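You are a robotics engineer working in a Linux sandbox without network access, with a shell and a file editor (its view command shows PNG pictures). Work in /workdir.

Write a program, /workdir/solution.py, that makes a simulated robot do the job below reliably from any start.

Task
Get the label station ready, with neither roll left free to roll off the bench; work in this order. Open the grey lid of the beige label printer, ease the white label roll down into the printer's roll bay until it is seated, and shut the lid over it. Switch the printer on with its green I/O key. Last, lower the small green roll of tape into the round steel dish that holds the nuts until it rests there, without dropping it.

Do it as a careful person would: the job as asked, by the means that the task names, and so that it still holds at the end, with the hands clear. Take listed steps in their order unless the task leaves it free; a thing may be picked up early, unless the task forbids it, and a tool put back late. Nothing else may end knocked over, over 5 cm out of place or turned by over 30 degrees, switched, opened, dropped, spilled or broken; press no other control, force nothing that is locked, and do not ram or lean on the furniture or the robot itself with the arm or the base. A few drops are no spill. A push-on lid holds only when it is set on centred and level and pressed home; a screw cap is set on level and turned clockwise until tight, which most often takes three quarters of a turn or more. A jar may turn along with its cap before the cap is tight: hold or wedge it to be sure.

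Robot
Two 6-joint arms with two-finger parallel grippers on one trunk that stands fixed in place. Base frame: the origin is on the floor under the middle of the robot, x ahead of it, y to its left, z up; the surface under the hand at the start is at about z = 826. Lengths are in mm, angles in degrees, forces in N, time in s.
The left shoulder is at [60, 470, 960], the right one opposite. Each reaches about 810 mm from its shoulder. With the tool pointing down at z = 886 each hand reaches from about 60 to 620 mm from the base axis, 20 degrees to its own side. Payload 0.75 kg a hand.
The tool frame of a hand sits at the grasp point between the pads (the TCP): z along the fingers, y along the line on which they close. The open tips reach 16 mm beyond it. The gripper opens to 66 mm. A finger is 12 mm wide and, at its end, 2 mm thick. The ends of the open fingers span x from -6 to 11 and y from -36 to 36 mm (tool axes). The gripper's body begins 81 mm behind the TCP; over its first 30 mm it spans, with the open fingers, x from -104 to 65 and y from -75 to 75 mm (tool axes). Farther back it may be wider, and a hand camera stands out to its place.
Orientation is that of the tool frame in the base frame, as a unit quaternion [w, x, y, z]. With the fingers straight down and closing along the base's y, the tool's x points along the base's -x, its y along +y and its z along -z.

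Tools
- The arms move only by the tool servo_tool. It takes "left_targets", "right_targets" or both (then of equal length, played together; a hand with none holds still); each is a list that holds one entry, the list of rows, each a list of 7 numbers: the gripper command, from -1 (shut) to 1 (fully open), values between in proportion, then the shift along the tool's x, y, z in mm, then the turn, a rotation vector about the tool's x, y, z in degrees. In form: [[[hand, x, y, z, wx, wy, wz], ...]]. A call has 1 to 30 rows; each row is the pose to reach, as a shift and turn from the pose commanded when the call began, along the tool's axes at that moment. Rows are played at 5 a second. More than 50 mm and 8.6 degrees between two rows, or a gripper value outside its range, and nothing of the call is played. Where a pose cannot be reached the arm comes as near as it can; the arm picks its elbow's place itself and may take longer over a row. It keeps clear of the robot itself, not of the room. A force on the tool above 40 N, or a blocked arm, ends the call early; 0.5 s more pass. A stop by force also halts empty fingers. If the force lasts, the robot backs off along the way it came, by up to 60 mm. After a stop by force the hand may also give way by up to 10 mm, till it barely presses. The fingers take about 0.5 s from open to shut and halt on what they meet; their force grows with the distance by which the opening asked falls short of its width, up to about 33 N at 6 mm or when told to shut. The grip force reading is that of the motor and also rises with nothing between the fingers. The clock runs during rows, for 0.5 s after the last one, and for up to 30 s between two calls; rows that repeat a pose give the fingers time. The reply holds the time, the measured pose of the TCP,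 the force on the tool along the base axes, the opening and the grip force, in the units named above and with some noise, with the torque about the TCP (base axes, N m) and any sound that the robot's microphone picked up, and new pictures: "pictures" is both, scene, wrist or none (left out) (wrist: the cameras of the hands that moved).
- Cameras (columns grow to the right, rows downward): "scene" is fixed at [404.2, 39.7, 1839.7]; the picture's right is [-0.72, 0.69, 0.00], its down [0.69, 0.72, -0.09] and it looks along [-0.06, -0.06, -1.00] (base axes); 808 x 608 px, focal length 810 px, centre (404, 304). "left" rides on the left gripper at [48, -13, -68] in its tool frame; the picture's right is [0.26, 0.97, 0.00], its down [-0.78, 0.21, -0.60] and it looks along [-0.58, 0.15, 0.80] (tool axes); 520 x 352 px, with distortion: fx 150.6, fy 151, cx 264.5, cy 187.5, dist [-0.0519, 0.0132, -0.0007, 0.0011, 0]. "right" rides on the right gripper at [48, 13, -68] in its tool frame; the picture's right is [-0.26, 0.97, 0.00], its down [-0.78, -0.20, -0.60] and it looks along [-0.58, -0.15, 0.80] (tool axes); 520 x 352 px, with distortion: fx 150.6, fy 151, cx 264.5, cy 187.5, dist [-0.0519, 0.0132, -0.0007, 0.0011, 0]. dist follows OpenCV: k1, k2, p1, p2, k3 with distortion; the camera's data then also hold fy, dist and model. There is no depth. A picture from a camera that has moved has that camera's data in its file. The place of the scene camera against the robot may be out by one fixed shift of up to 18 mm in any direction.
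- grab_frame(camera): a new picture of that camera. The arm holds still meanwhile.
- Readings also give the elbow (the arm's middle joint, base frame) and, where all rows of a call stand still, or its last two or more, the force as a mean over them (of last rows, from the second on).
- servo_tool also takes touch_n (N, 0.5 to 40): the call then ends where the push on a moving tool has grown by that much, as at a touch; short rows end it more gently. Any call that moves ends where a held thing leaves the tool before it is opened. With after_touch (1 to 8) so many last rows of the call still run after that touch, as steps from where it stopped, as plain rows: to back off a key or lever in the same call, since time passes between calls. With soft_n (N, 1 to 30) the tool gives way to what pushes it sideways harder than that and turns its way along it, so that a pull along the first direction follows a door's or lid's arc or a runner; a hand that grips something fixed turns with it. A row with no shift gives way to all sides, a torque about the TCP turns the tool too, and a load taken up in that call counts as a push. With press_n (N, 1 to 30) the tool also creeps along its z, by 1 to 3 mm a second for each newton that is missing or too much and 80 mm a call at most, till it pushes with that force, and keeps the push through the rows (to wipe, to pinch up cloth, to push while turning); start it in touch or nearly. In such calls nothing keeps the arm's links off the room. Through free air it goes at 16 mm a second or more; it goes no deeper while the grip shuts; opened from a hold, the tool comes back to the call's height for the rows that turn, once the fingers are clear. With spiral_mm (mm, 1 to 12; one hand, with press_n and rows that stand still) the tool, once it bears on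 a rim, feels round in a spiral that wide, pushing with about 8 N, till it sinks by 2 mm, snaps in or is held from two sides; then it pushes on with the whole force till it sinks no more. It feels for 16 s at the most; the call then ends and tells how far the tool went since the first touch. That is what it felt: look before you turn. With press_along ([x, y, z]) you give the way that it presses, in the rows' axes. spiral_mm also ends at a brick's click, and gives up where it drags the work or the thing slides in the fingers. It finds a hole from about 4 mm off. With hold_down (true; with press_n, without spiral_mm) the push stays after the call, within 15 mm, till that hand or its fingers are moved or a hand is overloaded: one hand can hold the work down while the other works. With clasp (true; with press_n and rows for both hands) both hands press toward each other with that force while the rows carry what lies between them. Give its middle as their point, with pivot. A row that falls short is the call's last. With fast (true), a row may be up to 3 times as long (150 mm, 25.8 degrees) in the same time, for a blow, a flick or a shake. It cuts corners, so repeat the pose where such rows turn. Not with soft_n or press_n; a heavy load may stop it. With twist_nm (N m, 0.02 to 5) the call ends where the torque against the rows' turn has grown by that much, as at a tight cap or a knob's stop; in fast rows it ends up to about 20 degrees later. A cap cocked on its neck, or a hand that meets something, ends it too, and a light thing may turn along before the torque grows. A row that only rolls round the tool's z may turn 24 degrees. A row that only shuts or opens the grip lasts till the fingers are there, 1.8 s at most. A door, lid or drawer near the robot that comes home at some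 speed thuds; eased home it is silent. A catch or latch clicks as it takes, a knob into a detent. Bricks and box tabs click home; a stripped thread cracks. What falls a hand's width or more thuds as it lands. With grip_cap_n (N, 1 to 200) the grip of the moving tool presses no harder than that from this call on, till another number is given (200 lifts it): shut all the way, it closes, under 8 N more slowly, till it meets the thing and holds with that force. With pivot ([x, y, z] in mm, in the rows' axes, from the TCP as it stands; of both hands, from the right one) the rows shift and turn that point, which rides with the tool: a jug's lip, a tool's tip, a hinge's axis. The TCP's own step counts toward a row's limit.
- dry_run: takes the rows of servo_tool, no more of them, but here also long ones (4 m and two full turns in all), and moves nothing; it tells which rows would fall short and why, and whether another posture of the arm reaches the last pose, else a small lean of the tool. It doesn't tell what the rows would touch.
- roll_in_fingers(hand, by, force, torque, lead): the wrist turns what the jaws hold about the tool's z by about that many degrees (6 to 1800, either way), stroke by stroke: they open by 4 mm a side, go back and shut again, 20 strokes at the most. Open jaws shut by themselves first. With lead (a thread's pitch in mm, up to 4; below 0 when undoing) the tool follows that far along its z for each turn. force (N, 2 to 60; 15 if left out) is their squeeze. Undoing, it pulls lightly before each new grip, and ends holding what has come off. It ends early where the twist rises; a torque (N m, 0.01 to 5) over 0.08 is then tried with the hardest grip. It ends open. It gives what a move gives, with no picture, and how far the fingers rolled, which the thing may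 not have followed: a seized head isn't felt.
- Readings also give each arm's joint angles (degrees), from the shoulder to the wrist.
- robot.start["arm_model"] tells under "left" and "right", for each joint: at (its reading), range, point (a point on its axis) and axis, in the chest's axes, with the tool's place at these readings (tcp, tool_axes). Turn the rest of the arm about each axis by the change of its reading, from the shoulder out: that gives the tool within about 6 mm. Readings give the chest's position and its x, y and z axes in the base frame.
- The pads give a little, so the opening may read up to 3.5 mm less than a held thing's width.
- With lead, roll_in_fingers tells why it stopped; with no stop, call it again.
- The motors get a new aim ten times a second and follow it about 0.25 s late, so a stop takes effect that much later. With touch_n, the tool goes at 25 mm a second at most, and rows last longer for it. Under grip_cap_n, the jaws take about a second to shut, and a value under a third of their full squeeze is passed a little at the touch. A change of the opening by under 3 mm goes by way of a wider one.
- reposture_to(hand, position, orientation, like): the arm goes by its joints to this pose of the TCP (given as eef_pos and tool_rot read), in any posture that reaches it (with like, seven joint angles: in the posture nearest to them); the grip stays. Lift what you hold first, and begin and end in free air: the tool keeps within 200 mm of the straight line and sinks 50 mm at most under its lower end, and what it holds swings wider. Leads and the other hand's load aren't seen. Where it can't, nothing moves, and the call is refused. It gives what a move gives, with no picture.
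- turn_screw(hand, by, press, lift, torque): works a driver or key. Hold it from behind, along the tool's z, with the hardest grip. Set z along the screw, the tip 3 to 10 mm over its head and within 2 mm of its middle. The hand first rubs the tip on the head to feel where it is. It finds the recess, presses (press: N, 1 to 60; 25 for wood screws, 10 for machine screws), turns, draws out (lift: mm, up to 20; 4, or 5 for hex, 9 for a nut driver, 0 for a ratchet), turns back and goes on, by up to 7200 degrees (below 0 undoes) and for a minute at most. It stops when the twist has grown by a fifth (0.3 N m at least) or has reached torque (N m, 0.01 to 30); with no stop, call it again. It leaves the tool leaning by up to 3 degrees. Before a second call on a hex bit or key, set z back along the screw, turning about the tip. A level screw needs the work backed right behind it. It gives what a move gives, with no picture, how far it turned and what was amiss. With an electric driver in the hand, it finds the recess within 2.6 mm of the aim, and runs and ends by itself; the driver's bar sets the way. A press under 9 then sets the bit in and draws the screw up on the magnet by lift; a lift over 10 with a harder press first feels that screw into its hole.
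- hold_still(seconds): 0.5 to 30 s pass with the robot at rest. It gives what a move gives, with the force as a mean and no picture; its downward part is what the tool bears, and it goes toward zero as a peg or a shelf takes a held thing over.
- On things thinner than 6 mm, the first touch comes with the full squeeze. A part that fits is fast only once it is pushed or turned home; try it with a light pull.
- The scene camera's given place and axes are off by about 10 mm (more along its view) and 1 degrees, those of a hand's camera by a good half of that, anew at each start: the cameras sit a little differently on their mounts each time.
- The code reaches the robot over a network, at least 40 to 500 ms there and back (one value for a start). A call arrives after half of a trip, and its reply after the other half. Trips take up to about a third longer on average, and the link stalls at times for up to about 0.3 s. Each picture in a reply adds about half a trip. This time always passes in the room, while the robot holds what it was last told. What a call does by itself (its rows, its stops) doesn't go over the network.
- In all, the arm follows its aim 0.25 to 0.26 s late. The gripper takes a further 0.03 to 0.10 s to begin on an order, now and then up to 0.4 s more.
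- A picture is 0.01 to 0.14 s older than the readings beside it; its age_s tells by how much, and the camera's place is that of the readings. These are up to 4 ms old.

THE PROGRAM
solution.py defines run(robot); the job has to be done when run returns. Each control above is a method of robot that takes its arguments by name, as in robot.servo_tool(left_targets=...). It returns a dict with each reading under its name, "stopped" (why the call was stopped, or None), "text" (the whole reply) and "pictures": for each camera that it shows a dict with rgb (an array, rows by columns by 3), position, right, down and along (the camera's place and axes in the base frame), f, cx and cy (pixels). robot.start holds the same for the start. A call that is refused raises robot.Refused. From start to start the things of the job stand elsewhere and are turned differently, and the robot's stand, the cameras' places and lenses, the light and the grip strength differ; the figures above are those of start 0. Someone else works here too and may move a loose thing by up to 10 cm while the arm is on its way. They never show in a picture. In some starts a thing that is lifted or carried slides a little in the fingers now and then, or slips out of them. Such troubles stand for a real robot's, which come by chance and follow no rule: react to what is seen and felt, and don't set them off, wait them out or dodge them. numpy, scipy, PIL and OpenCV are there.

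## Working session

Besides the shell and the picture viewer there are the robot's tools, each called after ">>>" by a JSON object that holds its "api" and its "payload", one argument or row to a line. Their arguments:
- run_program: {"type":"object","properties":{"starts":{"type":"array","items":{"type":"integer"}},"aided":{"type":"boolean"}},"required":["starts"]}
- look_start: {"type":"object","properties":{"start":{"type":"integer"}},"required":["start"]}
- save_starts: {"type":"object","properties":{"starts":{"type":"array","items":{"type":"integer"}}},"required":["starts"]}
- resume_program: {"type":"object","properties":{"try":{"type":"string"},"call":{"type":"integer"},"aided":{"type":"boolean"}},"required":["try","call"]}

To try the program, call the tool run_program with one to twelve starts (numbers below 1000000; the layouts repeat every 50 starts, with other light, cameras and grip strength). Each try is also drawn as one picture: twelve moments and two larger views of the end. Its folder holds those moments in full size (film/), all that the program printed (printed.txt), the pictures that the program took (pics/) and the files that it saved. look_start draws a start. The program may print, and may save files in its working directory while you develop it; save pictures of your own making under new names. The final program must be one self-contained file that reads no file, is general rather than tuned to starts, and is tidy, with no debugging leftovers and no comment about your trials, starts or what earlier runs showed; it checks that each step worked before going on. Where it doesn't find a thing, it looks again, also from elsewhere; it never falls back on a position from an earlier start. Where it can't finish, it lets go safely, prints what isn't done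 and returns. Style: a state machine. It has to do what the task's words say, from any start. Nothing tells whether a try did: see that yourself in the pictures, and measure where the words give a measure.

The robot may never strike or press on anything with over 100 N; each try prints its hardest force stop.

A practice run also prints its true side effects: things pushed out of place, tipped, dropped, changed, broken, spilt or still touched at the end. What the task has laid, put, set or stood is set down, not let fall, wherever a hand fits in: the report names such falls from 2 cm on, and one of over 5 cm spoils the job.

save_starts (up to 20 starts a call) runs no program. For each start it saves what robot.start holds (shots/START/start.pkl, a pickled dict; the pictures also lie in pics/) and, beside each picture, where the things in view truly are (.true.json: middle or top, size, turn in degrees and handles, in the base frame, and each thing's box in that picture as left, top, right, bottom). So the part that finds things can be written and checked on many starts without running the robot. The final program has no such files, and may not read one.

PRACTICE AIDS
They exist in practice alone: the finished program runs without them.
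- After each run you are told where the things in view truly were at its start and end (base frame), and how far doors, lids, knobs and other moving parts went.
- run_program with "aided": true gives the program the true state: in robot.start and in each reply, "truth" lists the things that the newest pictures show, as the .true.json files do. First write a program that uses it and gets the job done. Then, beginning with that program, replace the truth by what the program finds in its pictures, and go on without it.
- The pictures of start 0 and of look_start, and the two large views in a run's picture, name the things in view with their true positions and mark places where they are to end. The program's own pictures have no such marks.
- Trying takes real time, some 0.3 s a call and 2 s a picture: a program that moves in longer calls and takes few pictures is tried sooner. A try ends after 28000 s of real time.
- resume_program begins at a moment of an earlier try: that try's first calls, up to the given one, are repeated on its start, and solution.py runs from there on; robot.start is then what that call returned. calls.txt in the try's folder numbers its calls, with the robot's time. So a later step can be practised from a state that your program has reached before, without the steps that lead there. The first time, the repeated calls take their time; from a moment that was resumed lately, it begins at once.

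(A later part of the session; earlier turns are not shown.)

>>> {"api": "run_program", "payload": {
  "starts": [4002,4003,4004,4005,4006,4007,4008,4009,4010,4011,4012,4013]
}}

```text
start 4002: the program ran to its end; ended at 366 s after 167 calls; force stops 0; side effects: none; picture: runs/050_start4002/film.png
truly, at the start (base frame, mm): printer lid middle [457.0, 95.0, 928.0], turned to -0.0 degrees (shut 0.0, open 105.0); label roll middle [330.0, -30.0, 864.0], turned 100.0 degrees; printer power key middle [355.0, 135.0, 901.0], slid to -0.0 (shut 0.0, open 2.0); insulating tape middle [362.0, -269.0, 835.0], turned -33.0 degrees; parts dish top [490.0, -110.0, 840.0], turned -90.0 degrees; print key middle [355.0, 55.0, 901.0], slid to -0.0 (shut 0.0, open 2.0); label printer middle [417.0, 95.0, 864.0], turned -90.0 degrees; nut middle [460.0, -122.0, 844.0], turned 25.0 degrees; nut middle [482.0, -80.0, 844.0], turned -21.0 degrees; nut middle [488.0, -113.0, 844.0], turned 2.0 degrees; nut middle [494.0, -141.0, 844.0], turned -90.0 degrees; steel parts dish middle [490.0, -110.0, 847.0], turned -90.0 degrees; nut middle [516.0, -126.0, 844.0], turned -67.0 degrees; nut middle [520.0, -99.0, 844.0], turned -44.0 degrees; label printer plug middle [585.0, 263.0, 906.0], turned 0.0 degrees; barcode scanner middle [638.0, -40.0, 922.0], turned -90.0 degrees
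truly, at the end (base frame, mm): printer lid middle [457.0, 95.0, 928.0], turned to -0.0 degrees (shut 0.0, open 105.0); printer's roll bay top [458.0, 95.0, 838.0], turned -90.0 degrees; printer power key middle [355.0, 135.0, 901.0], slid to -0.0 (shut 0.0, open 2.0); insulating tape middle [491.0, -110.0, 857.0], turned -20.0 degrees; parts dish top [490.0, -110.0, 840.0], turned -90.0 degrees; scale power key middle [322.0, -560.0, 869.0], slid to -0.0 (shut 0.0, open 2.0); tare key middle [322.0, -600.0, 869.0], slid to -0.0 (shut 0.0, open 2.0); parts scale middle [425.0, -485.0, 863.0], turned -90.0 degrees
truly, parts that move: printer lid turns from 0 (shut) to 105 (open) degrees: -0 at the start, -0 to 93.7 on the way, -0 at the end; printer power key slides from 0 (shut) to 2 (open) mm: -0 at the start, -0 to 1.5 on the way, -0 at the end; print key slides from 0 (shut) to 2 (open) mm: -0 at the start, -0 to -0 on the way, -0 at the end; scale power key slides from 0 (shut) to 2 (open) mm: -0 at the start, -0 to -0 on the way, -0 at the end; tare key slides from 0 (shut) to 2 (open) mm: -0 at the start, -0 to -0 on the way, -0 at the end; left bench drawer slides from 0 (shut) to 360 (open) mm: 0 at the start, 0 to 0 on the way, 0 at the end; scanner trigger slides from 0 (shut) to 4 (open) mm: -0 at the start, -0 to -0 on the way, -0 at the end
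The label station is ready.

start 4003: the program ran to its end; ended at 335 s after 154 calls; force stops 0; side effects: none; picture: runs/050_start4003/film.png
truly, at the start (base frame, mm): printer lid middle [457.0, 95.0, 928.0], turned to -0.0 degrees (shut 0.0, open 105.0); label roll middle [295.0, -93.0, 864.0], turned -61.0 degrees; printer power key middle [355.0, 135.0, 901.0], slid to -0.0 (shut 0.0, open 2.0); insulating tape middle [441.0, -248.0, 835.0], turned -43.0 degrees; parts dish top [490.0, -110.0, 840.0], turned -90.0 degrees; print key middle [355.0, 55.0, 901.0], slid to -0.0 (shut 0.0, open 2.0); label printer middle [417.0, 95.0, 864.0], turned -90.0 degrees; nut middle [460.0, -122.0, 844.0], turned 25.0 degrees; nut middle [482.0, -80.0, 844.0], turned -21.0 degrees; nut middle [488.0, -113.0, 844.0], turned 2.0 degrees; nut middle [494.0, -141.0, 844.0], turned -90.0 degrees; steel parts dish middle [490.0, -110.0, 847.0], turned -90.0 degrees; nut middle [516.0, -126.0, 844.0], turned -67.0 degrees; nut middle [520.0, -99.0, 844.0], turned -44.0 degrees; label printer plug middle [585.0, 263.0, 906.0], turned 0.0 degrees
truly, at the end (base frame, mm): printer lid middle [457.0, 95.0, 928.0], turned to -0.0 degrees (shut 0.0, open 105.0); printer's roll bay top [458.0, 95.0, 838.0], turned -90.0 degrees; printer power key middle [355.0, 135.0, 901.0], slid to -0.0 (shut 0.0, open 2.0); insulating tape middle [493.0, -110.0, 857.0], turned -32.0 degrees; parts dish top [490.0, -110.0, 840.0], turned -90.0 degrees; scale power key middle [322.0, -560.0, 869.0], slid to -0.0 (shut 0.0, open 2.0); tare key middle [322.0, -600.0, 869.0], slid to -0.0 (shut 0.0, open 2.0); parts scale middle [425.0, -485.0, 863.0], turned -90.0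 degrees
truly, parts that move: printer lid turns from 0 (shut) to 105 (open) degrees: -0 at the start, -0 to 94.9 on the way, -0 at the end; printer power key slides from 0 (shut) to 2 (open) mm: -0 at the start, -0 to 1.5 on the way, -0 at the end; print key slides from 0 (shut) to 2 (open) mm: -0 at the start, -0 to -0 on the way, -0 at the end; scale power key slides from 0 (shut) to 2 (open) mm: -0 at the start, -0 to -0 on the way, -0 at the end; tare key slides from 0 (shut) to 2 (open) mm: -0 at the start, -0 to -0 on the way, -0 at the end; scanner trigger slides from 0 (shut) to 4 (open) mm: -0 at the start, -0 to -0 on the way, -0 at the end; left bench drawer slides from 0 (shut) to 360 (open) mm: 0 at the start, 0 to 0 on the way, 0 at the end
A thing is not where it was; looking again.
The label station is ready.

start 4004: the program ran to its end; ended at 375 s after 155 calls; force stops 0; side effects: none; picture: runs/050_start4004/film.png
truly, at the start (base frame, mm): printer lid middle [407.0, 145.0, 928.0], turned to -0.0 degrees (shut 0.0, open 105.0); label roll middle [259.0, -82.0, 864.0], turned -16.0 degrees; printer power key middle [305.0, 185.0, 901.0], slid to -0.0 (shut 0.0, open 2.0); insulating tape middle [241.0, -190.0, 835.0], turned -90.0 degrees; parts dish top [440.0, -60.0, 840.0], turned -90.0 degrees; print key middle [305.0, 105.0, 901.0], slid to -0.0 (shut 0.0, open 2.0); scale power key middle [272.0, -510.0, 869.0], slid to -0.0 (shut 0.0, open 2.0); tare key middle [272.0, -550.0, 869.0], slid to -0.0 (shut 0.0, open 2.0); parts scale middle [375.0, -435.0, 863.0], turned -90.0 degrees; label printer middle [367.0, 145.0, 864.0], turned -90.0 degrees; nut middle [432.0, -30.0, 844.0], turned -21.0 degrees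; nut middle [410.0, -72.0, 844.0], turned 25.0 degrees; label printer plug middle [535.0, 313.0, 906.0], turned 0.0 degrees; nut middle [438.0, -63.0, 844.0], turned 2.0 degrees; steel parts dish middle [440.0, -60.0, 847.0], turned -90.0 degrees; barcode scanner middle [588.0, 10.0, 922.0], turned -90.0 degrees
truly, at the end (base frame, mm): printer lid middle [407.0, 145.0, 928.0], turned to -0.0 degrees (shut 0.0, open 105.0); printer power key middle [305.0, 185.0, 901.0], slid to -0.0 (shut 0.0, open 2.0); insulating tape middle [440.0, -58.0, 857.0], turned -74.0 degrees; parts dish top [440.0, -60.0, 840.0], turned -90.0 degrees; scale power key middle [272.0, -510.0, 869.0], slid to -0.0 (shut 0.0, open 2.0); tare key middle [272.0, -550.0, 869.0], slid to -0.0 (shut 0.0, open 2.0); parts scale middle [375.0, -435.0, 863.0], turned -90.0 degrees; label printer plug middle [535.0, 313.0, 906.0], turned 0.0 degrees
truly, parts that move: printer lid turns from 0 (shut) to 105 (open) degrees: -0 at the start, -0 to 93.7 on the way, -0 at the end; printer power key slides from 0 (shut) to 2 (open) mm: -0 at the start, -0 to 1.5 on the way, -0 at the end; print key slides from 0 (shut) to 2 (open) mm: -0 at the start, -0 to -0 on the way, -0 at the end; scale power key slides from 0 (shut) to 2 (open) mm: -0 at the start, -0 to -0 on the way, -0 at the end; tare key slides from 0 (shut) to 2 (open) mm: -0 at the start, -0 to -0 on the way, -0 at the end; come key slides from 0 (shut) to 2 (open) mm: -0 at the start, -0 to -0 on the way, -0 at the end; down key slides from 0 (shut) to 2 (open) mm: -0 at the start, -0 to -0 on the way, -0 at the end; remote power key slides from 0 (shut) to 2 (open) mm: -0 at the start, -0 to -0 on the way, -0 at the end
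The label station is ready.

start 4005: the program ran to its end; ended at 418 s after 177 calls; force stops 0; side effects: none; picture: runs/050_start4005/film.png
truly, at the start (base frame, mm): printer lid middle [457.0, 95.0, 928.0], turned to -0.0 degrees (shut 0.0, open 105.0); label roll middle [302.0, -61.0, 864.0], turned 110.0 degrees; printer power key middle [355.0, 135.0, 901.0], slid to -0.0 (shut 0.0, open 2.0); insulating tape middle [296.0, -225.0, 835.0], turned 122.0 degrees; parts dish top [490.0, -110.0, 840.0], turned -90.0 degrees; print key middle [355.0, 55.0, 901.0], slid to -0.0 (shut 0.0, open 2.0); label printer middle [417.0, 95.0, 864.0], turned -90.0 degrees; nut middle [460.0, -122.0, 844.0], turned 25.0 degrees; nut middle [482.0, -80.0, 844.0], turned -21.0 degrees; nut middle [488.0, -113.0, 844.0], turned 2.0 degrees; steel parts dish middle [490.0, -110.0, 847.0], turned -90.0 degrees; nut middle [494.0, -141.0, 844.0], turned -90.0 degrees; nut middle [516.0, -126.0, 844.0], turned -67.0 degrees; nut middle [520.0, -99.0, 844.0], turned -44.0 degrees; label printer plug middle [585.0, 263.0, 906.0], turned 0.0 degrees; barcode scanner middle [638.0, -40.0, 922.0], turned -90.0 degrees
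truly, at the end (base frame, mm): printer lid middle [457.0, 95.0, 928.0], turned to -0.0 degrees (shut 0.0, open 105.0); printer's roll bay top [458.0, 95.0, 838.0], turned -90.0 degrees; printer power key middle [355.0, 135.0, 901.0], slid to -0.0 (shut 0.0, open 2.0); insulating tape middle [492.0, -109.0, 857.0], turned 121.0 degrees; parts dish top [490.0, -110.0, 840.0], turned -90.0 degrees; scale power key middle [322.0, -560.0, 869.0], slid to -0.0 (shut 0.0, open 2.0); tare key middle [322.0, -600.0, 869.0], slid to -0.0 (shut 0.0, open 2.0); parts scale middle [425.0, -485.0, 863.0], turned -90.0 degrees
truly, parts that move: printer lid turns from 0 (shut) to 105 (open) degrees: -0 at the start, -0 to 93.5 on the way, -0 at the end; printer power key slides from 0 (shut) to 2 (open) mm: -0 at the start, -0 to 1.5 on the way, -0 at the end; print key slides from 0 (shut) to 2 (open) mm: -0 at the start, -0 to -0 on the way, -0 at the end; scale power key slides from 0 (shut) to 2 (open) mm: -0 at the start, -0 to -0 on the way, -0 at the end; tare key slides from 0 (shut) to 2 (open) mm: -0 at the start, -0 to -0 on the way, -0 at the end; scanner trigger slides from 0 (shut) to 4 (open) mm: -0 at the start, -0 to -0 on the way, -0 at the end; left bench drawer slides from 0 (shut) to 360 (open) mm: 0 at the start, 0 to 0 on the way, 0 at the end
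The label station is ready.

start 4006: the program ran to its end; ended at 384 s after 149 calls; force stops 0; side effects: none; picture: runs/050_start4006/film.png
truly, at the start (base frame, mm): printer lid middle [457.0, 145.0, 928.0], turned to -0.0 degrees (shut 0.0, open 105.0); label roll middle [326.0, -22.0, 864.0], turned -21.0 degrees; printer power key middle [355.0, 185.0, 901.0], slid to -0.0 (shut 0.0, open 2.0); insulating tape middle [447.0, -213.0, 835.0], turned 42.0 degrees; parts dish top [490.0, -60.0, 840.0], turned -90.0 degrees; print key middle [355.0, 105.0, 901.0], slid to -0.0 (shut 0.0, open 2.0); scale power key middle [322.0, -510.0, 869.0], slid to -0.0 (shut 0.0, open 2.0); tare key middle [322.0, -550.0, 869.0], slid to -0.0 (shut 0.0, open 2.0); parts scale middle [425.0, -435.0, 863.0], turned -90.0 degrees; label printer middle [417.0, 145.0, 864.0], turned -90.0 degrees; nut middle [482.0, -30.0, 844.0], turned -21.0 degrees; nut middle [460.0, -72.0, 844.0], turned 25.0 degrees; nut middle [488.0, -63.0, 844.0], turned 2.0 degrees; steel parts dish middle [490.0, -60.0, 847.0], turned -90.0 degrees; label printer plug middle [585.0, 313.0, 906.0], turned 0.0 degrees
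truly, at the end (base frame, mm): printer lid middle [457.0, 145.0, 928.0], turned to -0.0 degrees (shut 0.0, open 105.0); printer power key middle [355.0, 185.0, 901.0], slid to -0.0 (shut 0.0, open 2.0); insulating tape middle [490.0, -60.0, 857.0], turned 55.0 degrees; parts dish top [490.0, -60.0, 840.0], turned -90.0 degrees; scale power key middle [322.0, -510.0, 869.0], slid to -0.0 (shut 0.0, open 2.0); tare key middle [322.0, -550.0, 869.0], slid to -0.0 (shut 0.0, open 2.0); parts scale middle [425.0, -435.0, 863.0], turned -90.0 degrees
truly, parts that move: printer lid turns from 0 (shut) to 105 (open) degrees: -0 at the start, -0 to 94.6 on the way, -0 at the end; printer power key slides from 0 (shut) to 2 (open) mm: -0 at the start, -0 to 1.5 on the way, -0 at the end; print key slides from 0 (shut) to 2 (open) mm: -0 at the start, -0 to -0 on the way, -0 at the end; scale power key slides from 0 (shut) to 2 (open) mm: -0 at the start, -0 to -0 on the way, -0 at the end; tare key slides from 0 (shut) to 2 (open) mm: -0 at the start, -0 to -0 on the way, -0 at the end; scanner trigger slides from 0 (shut) to 4 (open) mm: -0 at the start, -0 to -0 on the way, -0 at the end; left bench drawer slides from 0 (shut) to 360 (open) mm: 0 at the start, 0 to 0 on the way, 0 at the end; come key slides from 0 (shut) to 2 (open) mm: -0 at the start, -0 to -0 on the way, -0 at the end
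The label station is ready.

start 4007: the program ran to its end; ended at 329 s after 166 calls; force stops 0; side effects: none; picture: runs/050_start4007/film.png
truly, at the start (base frame, mm): printer lid middle [507.0, 45.0, 928.0], turned to -0.0 degrees (shut 0.0, open 105.0); label roll middle [397.0, -234.0, 864.0], turned -24.0 degrees; printer power key middle [405.0, 85.0, 901.0], slid to -0.0 (shut 0.0, open 2.0); insulating tape middle [523.0, -292.0, 835.0], turned -97.0 degrees; parts dish top [540.0, -160.0, 840.0], turned -90.0 degrees; print key middle [405.0, 5.0, 901.0], slid to -0.0 (shut 0.0, open 2.0); nut middle [510.0, -172.0, 844.0], turned 25.0 degrees; nut middle [532.0, -130.0, 844.0], turned -21.0 degrees; nut middle [538.0, -163.0, 844.0], turned 2.0 degrees; nut middle [544.0, -191.0, 844.0], turned -90.0 degrees; steel parts dish middle [540.0, -160.0, 847.0], turned -90.0 degrees; label printer middle [467.0, 45.0, 864.0], turned -90.0 degrees; nut middle [566.0, -176.0, 844.0], turned -67.0 degrees; nut middle [570.0, -149.0, 844.0], turned -44.0 degrees
truly, at the end (base frame, mm): printer lid middle [507.0, 45.0, 928.0], turned to -0.0 degrees (shut 0.0, open 105.0); printer's roll bay top [508.0, 45.0, 838.0], turned -90.0 degrees; printer power key middle [405.0, 85.0, 901.0], slid to -0.0 (shut 0.0, open 2.0); insulating tape middle [543.0, -159.0, 857.0], turned -93.0 degrees; parts dish top [540.0, -160.0, 840.0], turned -90.0 degrees; scale power key middle [372.0, -610.0, 869.0], slid to -0.0 (shut 0.0, open 2.0); tare key middle [372.0, -650.0, 869.0], slid to -0.0 (shut 0.0, open 2.0); parts scale middle [475.0, -535.0, 863.0], turned -90.0 degrees
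truly, parts that move: printer lid turns from 0 (shut) to 105 (open) degrees: -0 at the start, -0 to 93.6 on the way, -0 at the end; printer power key slides from 0 (shut) to 2 (open) mm: -0 at the start, -0 to 1.5 on the way, -0 at the end; print key slides from 0 (shut) to 2 (open) mm: -0 at the start, -0 to -0 on the way, -0 at the end; scale power key slides from 0 (shut) to 2 (open) mm: -0 at the start, -0 to -0 on the way, -0 at the end; tare key slides from 0 (shut) to 2 (open) mm: -0 at the start, -0 to -0 on the way, -0 at the end; scanner trigger slides from 0 (shut) to 4 (open) mm: -0 at the start, -0 to -0 on the way, -0 at the end; left bench drawer slides from 0 (shut) to 360 (open) mm: 0 at the start, 0 to 0 on the way, 0 at the end
The label station is ready.

start 4008: the program ran to its end; ended at 310 s after 146 calls; force stops 0; side effects: none; picture: runs/050_start4008/film.png
truly, at the start (base frame, mm): printer lid middle [457.0, 145.0, 928.0], turned to -0.0 degrees (shut 0.0, open 105.0); label roll middle [285.0, -104.0, 864.0], turned 87.0 degrees; printer power key middle [355.0, 185.0, 901.0], slid to -0.0 (shut 0.0, open 2.0); insulating tape middle [531.0, -227.0, 835.0], turned -105.0 degrees; parts dish top [490.0, -60.0, 840.0], turned -90.0 degrees; print key middle [355.0, 105.0, 901.0], slid to -0.0 (shut 0.0, open 2.0); label printer middle [417.0, 145.0, 864.0], turned -90.0 degrees; nut middle [460.0, -72.0, 844.0], turned 25.0 degrees; nut middle [488.0, -63.0, 844.0], turned 2.0 degrees; nut middle [482.0, -30.0, 844.0], turned -21.0 degrees; nut middle [494.0, -91.0, 844.0], turned -90.0 degrees; steel parts dish middle [490.0, -60.0, 847.0], turned -90.0 degrees; nut middle [516.0, -76.0, 844.0], turned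 -67.0 degrees; nut middle [520.0, -49.0, 844.0], turned -44.0 degrees; barcode scanner middle [638.0, 10.0, 922.0], turned -90.0 degrees
truly, at the end (base frame, mm): printer lid middle [457.0, 145.0, 928.0], turned to -0.0 degrees (shut 0.0, open 105.0); printer power key middle [355.0, 185.0, 901.0], slid to -0.0 (shut 0.0, open 2.0); insulating tape middle [492.0, -60.0, 857.0], turned -88.0 degrees; parts dish top [490.0, -60.0, 840.0], turned -90.0 degrees; scale power key middle [322.0, -510.0, 869.0], slid to -0.0 (shut 0.0, open 2.0); tare key middle [322.0, -550.0, 869.0], slid to -0.0 (shut 0.0, open 2.0); parts scale middle [425.0, -435.0, 863.0], turned -90.0 degrees
truly, parts that move: printer lid turns from 0 (shut) to 105 (open) degrees: -0 at the start, -0 to 93.5 on the way, -0 at the end; printer power key slides from 0 (shut) to 2 (open) mm: -0 at the start, -0 to 1.5 on the way, -0 at the end; print key slides from 0 (shut) to 2 (open) mm: -0 at the start, -0 to -0 on the way, -0 at the end; scale power key slides from 0 (shut) to 2 (open) mm: -0 at the start, -0 to -0 on the way, -0 at the end; tare key slides from 0 (shut) to 2 (open) mm: -0 at the start, -0 to -0 on the way, -0 at the end; scanner trigger slides from 0 (shut) to 4 (open) mm: -0 at the start, -0 to -0 on the way, -0 at the end; left bench drawer slides from 0 (shut) to 360 (open) mm: 0 at the start, 0 to 0 on the way, 0 at the end; come key slides from 0 (shut) to 2 (open) mm: -0 at the start, -0 to -0 on the way, -0 at the end
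The label station is ready.

start 4009: the program ran to its end; ended at 379 s after 186 calls; force stops 0; side effects: none; picture: runs/050_start4009/film.png
truly, at the start (base frame, mm): printer lid middle [457.0, 45.0, 928.0], turned to -0.0 degrees (shut 0.0, open 105.0); label roll middle [354.0, -152.0, 864.0], turned 15.0 degrees; printer power key middle [355.0, 85.0, 901.0], slid to -0.0 (shut 0.0, open 2.0); insulating tape middle [328.0, -307.0, 835.0], turned -130.0 degrees; parts dish top [490.0, -160.0, 840.0], turned -90.0 degrees; print key middle [355.0, 5.0, 901.0], slid to -0.0 (shut 0.0, open 2.0); nut middle [460.0, -172.0, 844.0], turned 25.0 degrees; nut middle [488.0, -163.0, 844.0], turned 2.0 degrees; nut middle [494.0, -191.0, 844.0], turned -90.0 degrees; nut middle [482.0, -130.0, 844.0], turned -21.0 degrees; steel parts dish middle [490.0, -160.0, 847.0], turned -90.0 degrees; nut middle [516.0, -176.0, 844.0], turned -67.0 degrees; nut middle [520.0, -149.0, 844.0], turned -44.0 degrees; label printer middle [417.0, 45.0, 864.0], turned -90.0 degrees; barcode scanner middle [638.0, -90.0, 922.0], turned -90.0 degrees
truly, at the end (base frame, mm): printer lid middle [457.0, 45.0, 928.0], turned to -0.0 degrees (shut 0.0, open 105.0); printer's roll bay top [457.0, 45.0, 838.0], turned -90.0 degrees; printer power key middle [355.0, 85.0, 901.0], slid to -0.0 (shut 0.0, open 2.0); insulating tape middle [491.0, -160.0, 857.0], turned -131.0 degrees; parts dish top [490.0, -160.0, 840.0], turned -90.0 degrees; scale power key middle [322.0, -610.0, 869.0], slid to -0.0 (shut 0.0, open 2.0); tare key middle [322.0, -650.0, 869.0], slid to -0.0 (shut 0.0, open 2.0); parts scale middle [425.0, -535.0, 863.0], turned -90.0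 degrees
truly, parts that move: printer lid turns from 0 (shut) to 105 (open) degrees: -0 at the start, -0 to 93.9 on the way, -0 at the end; printer power key slides from 0 (shut) to 2 (open) mm: -0 at the start, -0 to 1.5 on the way, -0 at the end; print key slides from 0 (shut) to 2 (open) mm: -0 at the start, -0 to -0 on the way, -0 at the end; scale power key slides from 0 (shut) to 2 (open) mm: -0 at the start, -0 to -0 on the way, -0 at the end; tare key slides from 0 (shut) to 2 (open) mm: -0 at the start, -0 to -0 on the way, -0 at the end; scanner trigger slides from 0 (shut) to 4 (open) mm: -0 at the start, -0 to -0 on the way, -0 at the end; left bench drawer slides from 0 (shut) to 360 (open) mm: 0 at the start, 0 to 0 on the way, 0 at the end; right bench drawer slides from 0 (shut) to 360 (open) mm: 0 at the start, 0 to 0 on the way, 0 at the end
A thing is not where it was; looking again.
lay_roll: the right arm refused: it found no way there; nothing moved
The label station is ready.

start 4010: the program ran to its end; ended at 328 s after 153 calls; force stops 0; side effects: none; picture: runs/050_start4010/film.png
truly, at the start (base frame, mm): printer lid middle [507.0, 95.0, 928.0], turned to -0.0 degrees (shut 0.0, open 105.0); label roll middle [350.0, -60.0, 864.0], turned -14.0 degrees; printer power key middle [405.0, 135.0, 901.0], slid to -0.0 (shut 0.0, open 2.0); insulating tape middle [361.0, -260.0, 835.0], turned -103.0 degrees; parts dish top [540.0, -110.0, 840.0], turned -90.0 degrees; print key middle [405.0, 55.0, 901.0], slid to -0.0 (shut 0.0, open 2.0); label printer middle [467.0, 95.0, 864.0], turned -90.0 degrees; nut middle [510.0, -122.0, 844.0], turned 25.0 degrees; nut middle [532.0, -80.0, 844.0], turned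 -21.0 degrees; nut middle [538.0, -113.0, 844.0], turned 2.0 degrees; steel parts dish middle [540.0, -110.0, 847.0], turned -90.0 degrees; nut middle [544.0, -141.0, 844.0], turned -90.0 degrees; nut middle [566.0, -126.0, 844.0], turned -67.0 degrees; nut middle [570.0, -99.0, 844.0], turned -44.0 degrees
truly, at the end (base frame, mm): printer lid middle [507.0, 95.0, 928.0], turned to -0.0 degrees (shut 0.0, open 105.0); printer's roll bay top [508.0, 95.0, 838.0], turned -90.0 degrees; printer power key middle [405.0, 135.0, 901.0], slid to -0.0 (shut 0.0, open 2.0); insulating tape middle [542.0, -108.0, 857.0], turned -103.0 degrees; parts dish top [540.0, -110.0, 840.0], turned -90.0 degrees; scale power key middle [372.0, -560.0, 869.0], slid to -0.0 (shut 0.0, open 2.0); tare key middle [372.0, -600.0, 869.0], slid to -0.0 (shut 0.0, open 2.0); parts scale middle [475.0, -485.0, 863.0], turned -90.0 degrees
truly, parts that move: printer lid turns from 0 (shut) to 105 (open) degrees: -0 at the start, -0 to 93 on the way, -0 at the end; printer power key slides from 0 (shut) to 2 (open) mm: -0 at the start, -0 to 1.5 on the way, -0 at the end; print key slides from 0 (shut) to 2 (open) mm: -0 at the start, -0 to -0 on the way, -0 at the end; scale power key slides from 0 (shut) to 2 (open) mm: -0 at the start, -0 to -0 on the way, -0 at the end; tare key slides from 0 (shut) to 2 (open) mm: -0 at the start, -0 to -0 on the way, -0 at the end; scanner trigger slides from 0 (shut) to 4 (open) mm: -0 at the start, -0 to -0 on the way, -0 at the end; left bench drawer slides from 0 (shut) to 360 (open) mm: 0 at the start, 0 to 0 on the way, 0 at the end; right bench drawer slides from 0 (shut) to 360 (open) mm: 0 at the start, 0 to 0 on the way, 0 at the end
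The label station is ready.

start 4011: the program ran to its end; ended at 362 s after 169 calls; force stops 0; side effects: none; picture: runs/050_start4011/film.png
truly, at the start (base frame, mm): printer lid middle [507.0, 95.0, 928.0], turned to -0.0 degrees (shut 0.0, open 105.0); label roll middle [391.0, -76.0, 864.0], turned 13.0 degrees; printer power key middle [405.0, 135.0, 901.0], slid to -0.0 (shut 0.0, open 2.0); insulating tape middle [362.0, -229.0, 835.0], turned 107.0 degrees; parts dish top [540.0, -110.0, 840.0], turned -90.0 degrees; print key middle [405.0, 55.0, 901.0], slid to -0.0 (shut 0.0, open 2.0); label printer middle [467.0, 95.0, 864.0], turned -90.0 degrees; nut middle [510.0, -122.0, 844.0], turned 25.0 degrees; nut middle [532.0, -80.0, 844.0], turned -21.0 degrees; nut middle [538.0, -113.0, 844.0], turned 2.0 degrees
truly, at the end (base frame, mm): printer lid middle [507.0, 95.0, 928.0], turned to -0.0 degrees (shut 0.0, open 105.0); printer's roll bay top [507.0, 95.0, 838.0], turned -90.0 degrees; printer power key middle [405.0, 135.0, 901.0], slid to -0.0 (shut 0.0, open 2.0); insulating tape middle [542.0, -108.0, 857.0], turned 101.0 degrees; parts dish top [540.0, -110.0, 840.0], turned -90.0 degrees; scale power key middle [372.0, -560.0, 869.0], slid to -0.0 (shut 0.0, open 2.0); tare key middle [372.0, -600.0, 869.0], slid to -0.0 (shut 0.0, open 2.0); parts scale middle [475.0, -485.0, 863.0], turned -90.0 degrees
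truly, parts that move: printer lid turns from 0 (shut) to 105 (open) degrees: -0 at the start, -0 to 94.1 on the way, -0 at the end; printer power key slides from 0 (shut) to 2 (open) mm: -0 at the start, -0 to 1.5 on the way, -0 at the end; print key slides from 0 (shut) to 2 (open) mm: -0 at the start, -0 to -0 on the way, -0 at the end; scale power key slides from 0 (shut) to 2 (open) mm: -0 at the start, -0 to -0 on the way, -0 at the end; tare key slides from 0 (shut) to 2 (open) mm: -0 at the start, -0 to -0 on the way, -0 at the end; left bench drawer slides from 0 (shut) to 360 (open) mm: 0 at the start, 0 to 0 on the way, 0 at the end; scanner trigger slides from 0 (shut) to 4 (open) mm: -0 at the start, -0 to -0 on the way, -0 at the end; right bench drawer slides from 0 (shut) to 360 (open) mm: 0 at the start, 0 to 0 on the way, 0 at the end
The label station is ready.

start 4012: the program ran to its end; ended at 322 s after 142 calls; force stops 0; side effects: none; picture: runs/050_start4012/film.png
truly, at the start (base frame, mm): printer lid middle [507.0, 145.0, 928.0], turned to -0.0 degrees (shut 0.0, open 105.0); label roll middle [343.0, -84.0, 864.0], turned 120.0 degrees; printer power key middle [405.0, 185.0, 901.0], slid to -0.0 (shut 0.0, open 2.0); insulating tape middle [532.0, -192.0, 835.0], turned 66.0 degrees; parts dish top [540.0, -60.0, 840.0], turned -90.0 degrees; print key middle [405.0, 105.0, 901.0], slid to -0.0 (shut 0.0, open 2.0); label printer middle [467.0, 145.0, 864.0], turned -90.0 degrees; nut middle [510.0, -72.0, 844.0], turned 25.0 degrees; nut middle [532.0, -30.0, 844.0], turned -21.0 degrees; nut middle [538.0, -63.0, 844.0], turned 2.0 degrees; nut middle [544.0, -91.0, 844.0], turned -90.0 degrees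; steel parts dish middle [540.0, -60.0, 847.0], turned -90.0 degrees; nut middle [566.0, -76.0, 844.0], turned -67.0 degrees; nut middle [570.0, -49.0, 844.0], turned -44.0 degrees; label printer plug middle [635.0, 313.0, 906.0], turned 0.0 degrees
truly, at the end (base frame, mm): printer lid middle [507.0, 145.0, 928.0], turned to -0.0 degrees (shut 0.0, open 105.0); printer's roll bay top [507.0, 145.0, 838.0], turned -90.0 degrees; printer power key middle [405.0, 185.0, 901.0], slid to -0.0 (shut 0.0, open 2.0); insulating tape middle [541.0, -59.0, 857.0], turned 62.0 degrees; parts dish top [540.0, -60.0, 840.0], turned -90.0 degrees; scale power key middle [372.0, -510.0, 869.0], slid to -0.0 (shut 0.0, open 2.0); tare key middle [372.0, -550.0, 869.0], slid to -0.0 (shut 0.0, open 2.0); parts scale middle [475.0, -435.0, 863.0], turned -90.0 degrees
truly, parts that move: printer lid turns from 0 (shut) to 105 (open) degrees: -0 at the start, -0 to 93.3 on the way, -0 at the end; printer power key slides from 0 (shut) to 2 (open) mm: -0 at the start, -0 to 1.5 on the way, -0 at the end; print key slides from 0 (shut) to 2 (open) mm: -0 at the start, -0 to -0 on the way, -0 at the end; scale power key slides from 0 (shut) to 2 (open) mm: -0 at the start, -0 to -0 on the way, -0 at the end; tare key slides from 0 (shut) to 2 (open) mm: -0 at the start, -0 to -0 on the way, -0 at the end; scanner trigger slides from 0 (shut) to 4 (open) mm: -0 at the start, -0 to -0 on the way, -0 at the end; left bench drawer slides from 0 (shut) to 360 (open) mm: 0 at the start, 0 to 0 on the way, 0 at the end; come key slides from 0 (shut) to 2 (open) mm: -0 at the start, -0 to -0 on the way, -0 at the end
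The label station is ready.

start 4013: the program ran to its end; ended at 300 s after 137 calls; force stops 0; side effects: none; picture: runs/050_start4013/film.png
truly, at the start (base frame, mm): printer lid middle [407.0, 145.0, 928.0], turned to -0.0 degrees (shut 0.0, open 105.0); label roll middle [276.0, -38.0, 864.0], turned -36.0 degrees; printer power key middle [305.0, 185.0, 901.0], slid to -0.0 (shut 0.0, open 2.0); insulating tape middle [320.0, -205.0, 835.0], turned 70.0 degrees; parts dish top [440.0, -60.0, 840.0], turned -90.0 degrees; print key middle [305.0, 105.0, 901.0], slid to -0.0 (shut 0.0, open 2.0); label printer middle [367.0, 145.0, 864.0], turned -90.0 degrees; nut middle [410.0, -72.0, 844.0], turned 25.0 degrees; nut middle [438.0, -63.0, 844.0], turned 2.0 degrees; nut middle [444.0, -91.0, 844.0], turned -90.0 degrees; nut middle [432.0, -30.0, 844.0], turned -21.0 degrees; steel parts dish middle [440.0, -60.0, 847.0], turned -90.0 degrees; nut middle [466.0, -76.0, 844.0], turned -67.0 degrees; nut middle [470.0, -49.0, 844.0], turned -44.0 degrees; barcode scanner middle [588.0, 10.0, 922.0], turned -90.0 degrees; label printer plug middle [535.0, 313.0, 906.0], turned 0.0 degrees
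truly, at the end (base frame, mm): printer lid middle [407.0, 145.0, 928.0], turned to -0.0 degrees (shut 0.0, open 105.0); printer power key middle [305.0, 185.0, 901.0], slid to -0.0 (shut 0.0, open 2.0); insulating tape middle [440.0, -59.0, 857.0], turned 70.0 degrees; parts dish top [440.0, -60.0, 840.0], turned -90.0 degrees; scale power key middle [272.0, -510.0, 869.0], slid to -0.0 (shut 0.0, open 2.0); tare key middle [272.0, -550.0, 869.0], slid to -0.0 (shut 0.0, open 2.0); parts scale middle [375.0, -435.0, 863.0], turned -90.0 degrees; label printer plug middle [535.0, 313.0, 906.0], turned 0.0 degrees
truly, parts that move: printer lid turns from 0 (shut) to 105 (open) degrees: -0 at the start, -0 to 93.9 on the way, -0 at the end; printer power key slides from 0 (shut) to 2 (open) mm: -0 at the start, -0 to 1.5 on the way, -0 at the end; print key slides from 0 (shut) to 2 (open) mm: -0 at the start, -0 to -0 on the way, -0 at the end; scale power key slides from 0 (shut) to 2 (open) mm: -0 at the start, -0 to -0 on the way, -0 at the end; tare key slides from 0 (shut) to 2 (open) mm: -0 at the start, -0 to -0 on the way, -0 at the end; scanner trigger slides from 0 (shut) to 4 (open) mm: -0 at the start, -0 to -0 on the way, -0 at the end; left bench drawer slides from 0 (shut) to 360 (open) mm: 0 at the start, 0 to 0 on the way, 0 at the end
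The label station is ready.
```

```bash
cd /workdir && cmp solution.py dev/final_e.py && python dev/ends.py 050
```

```text
(no output)
```

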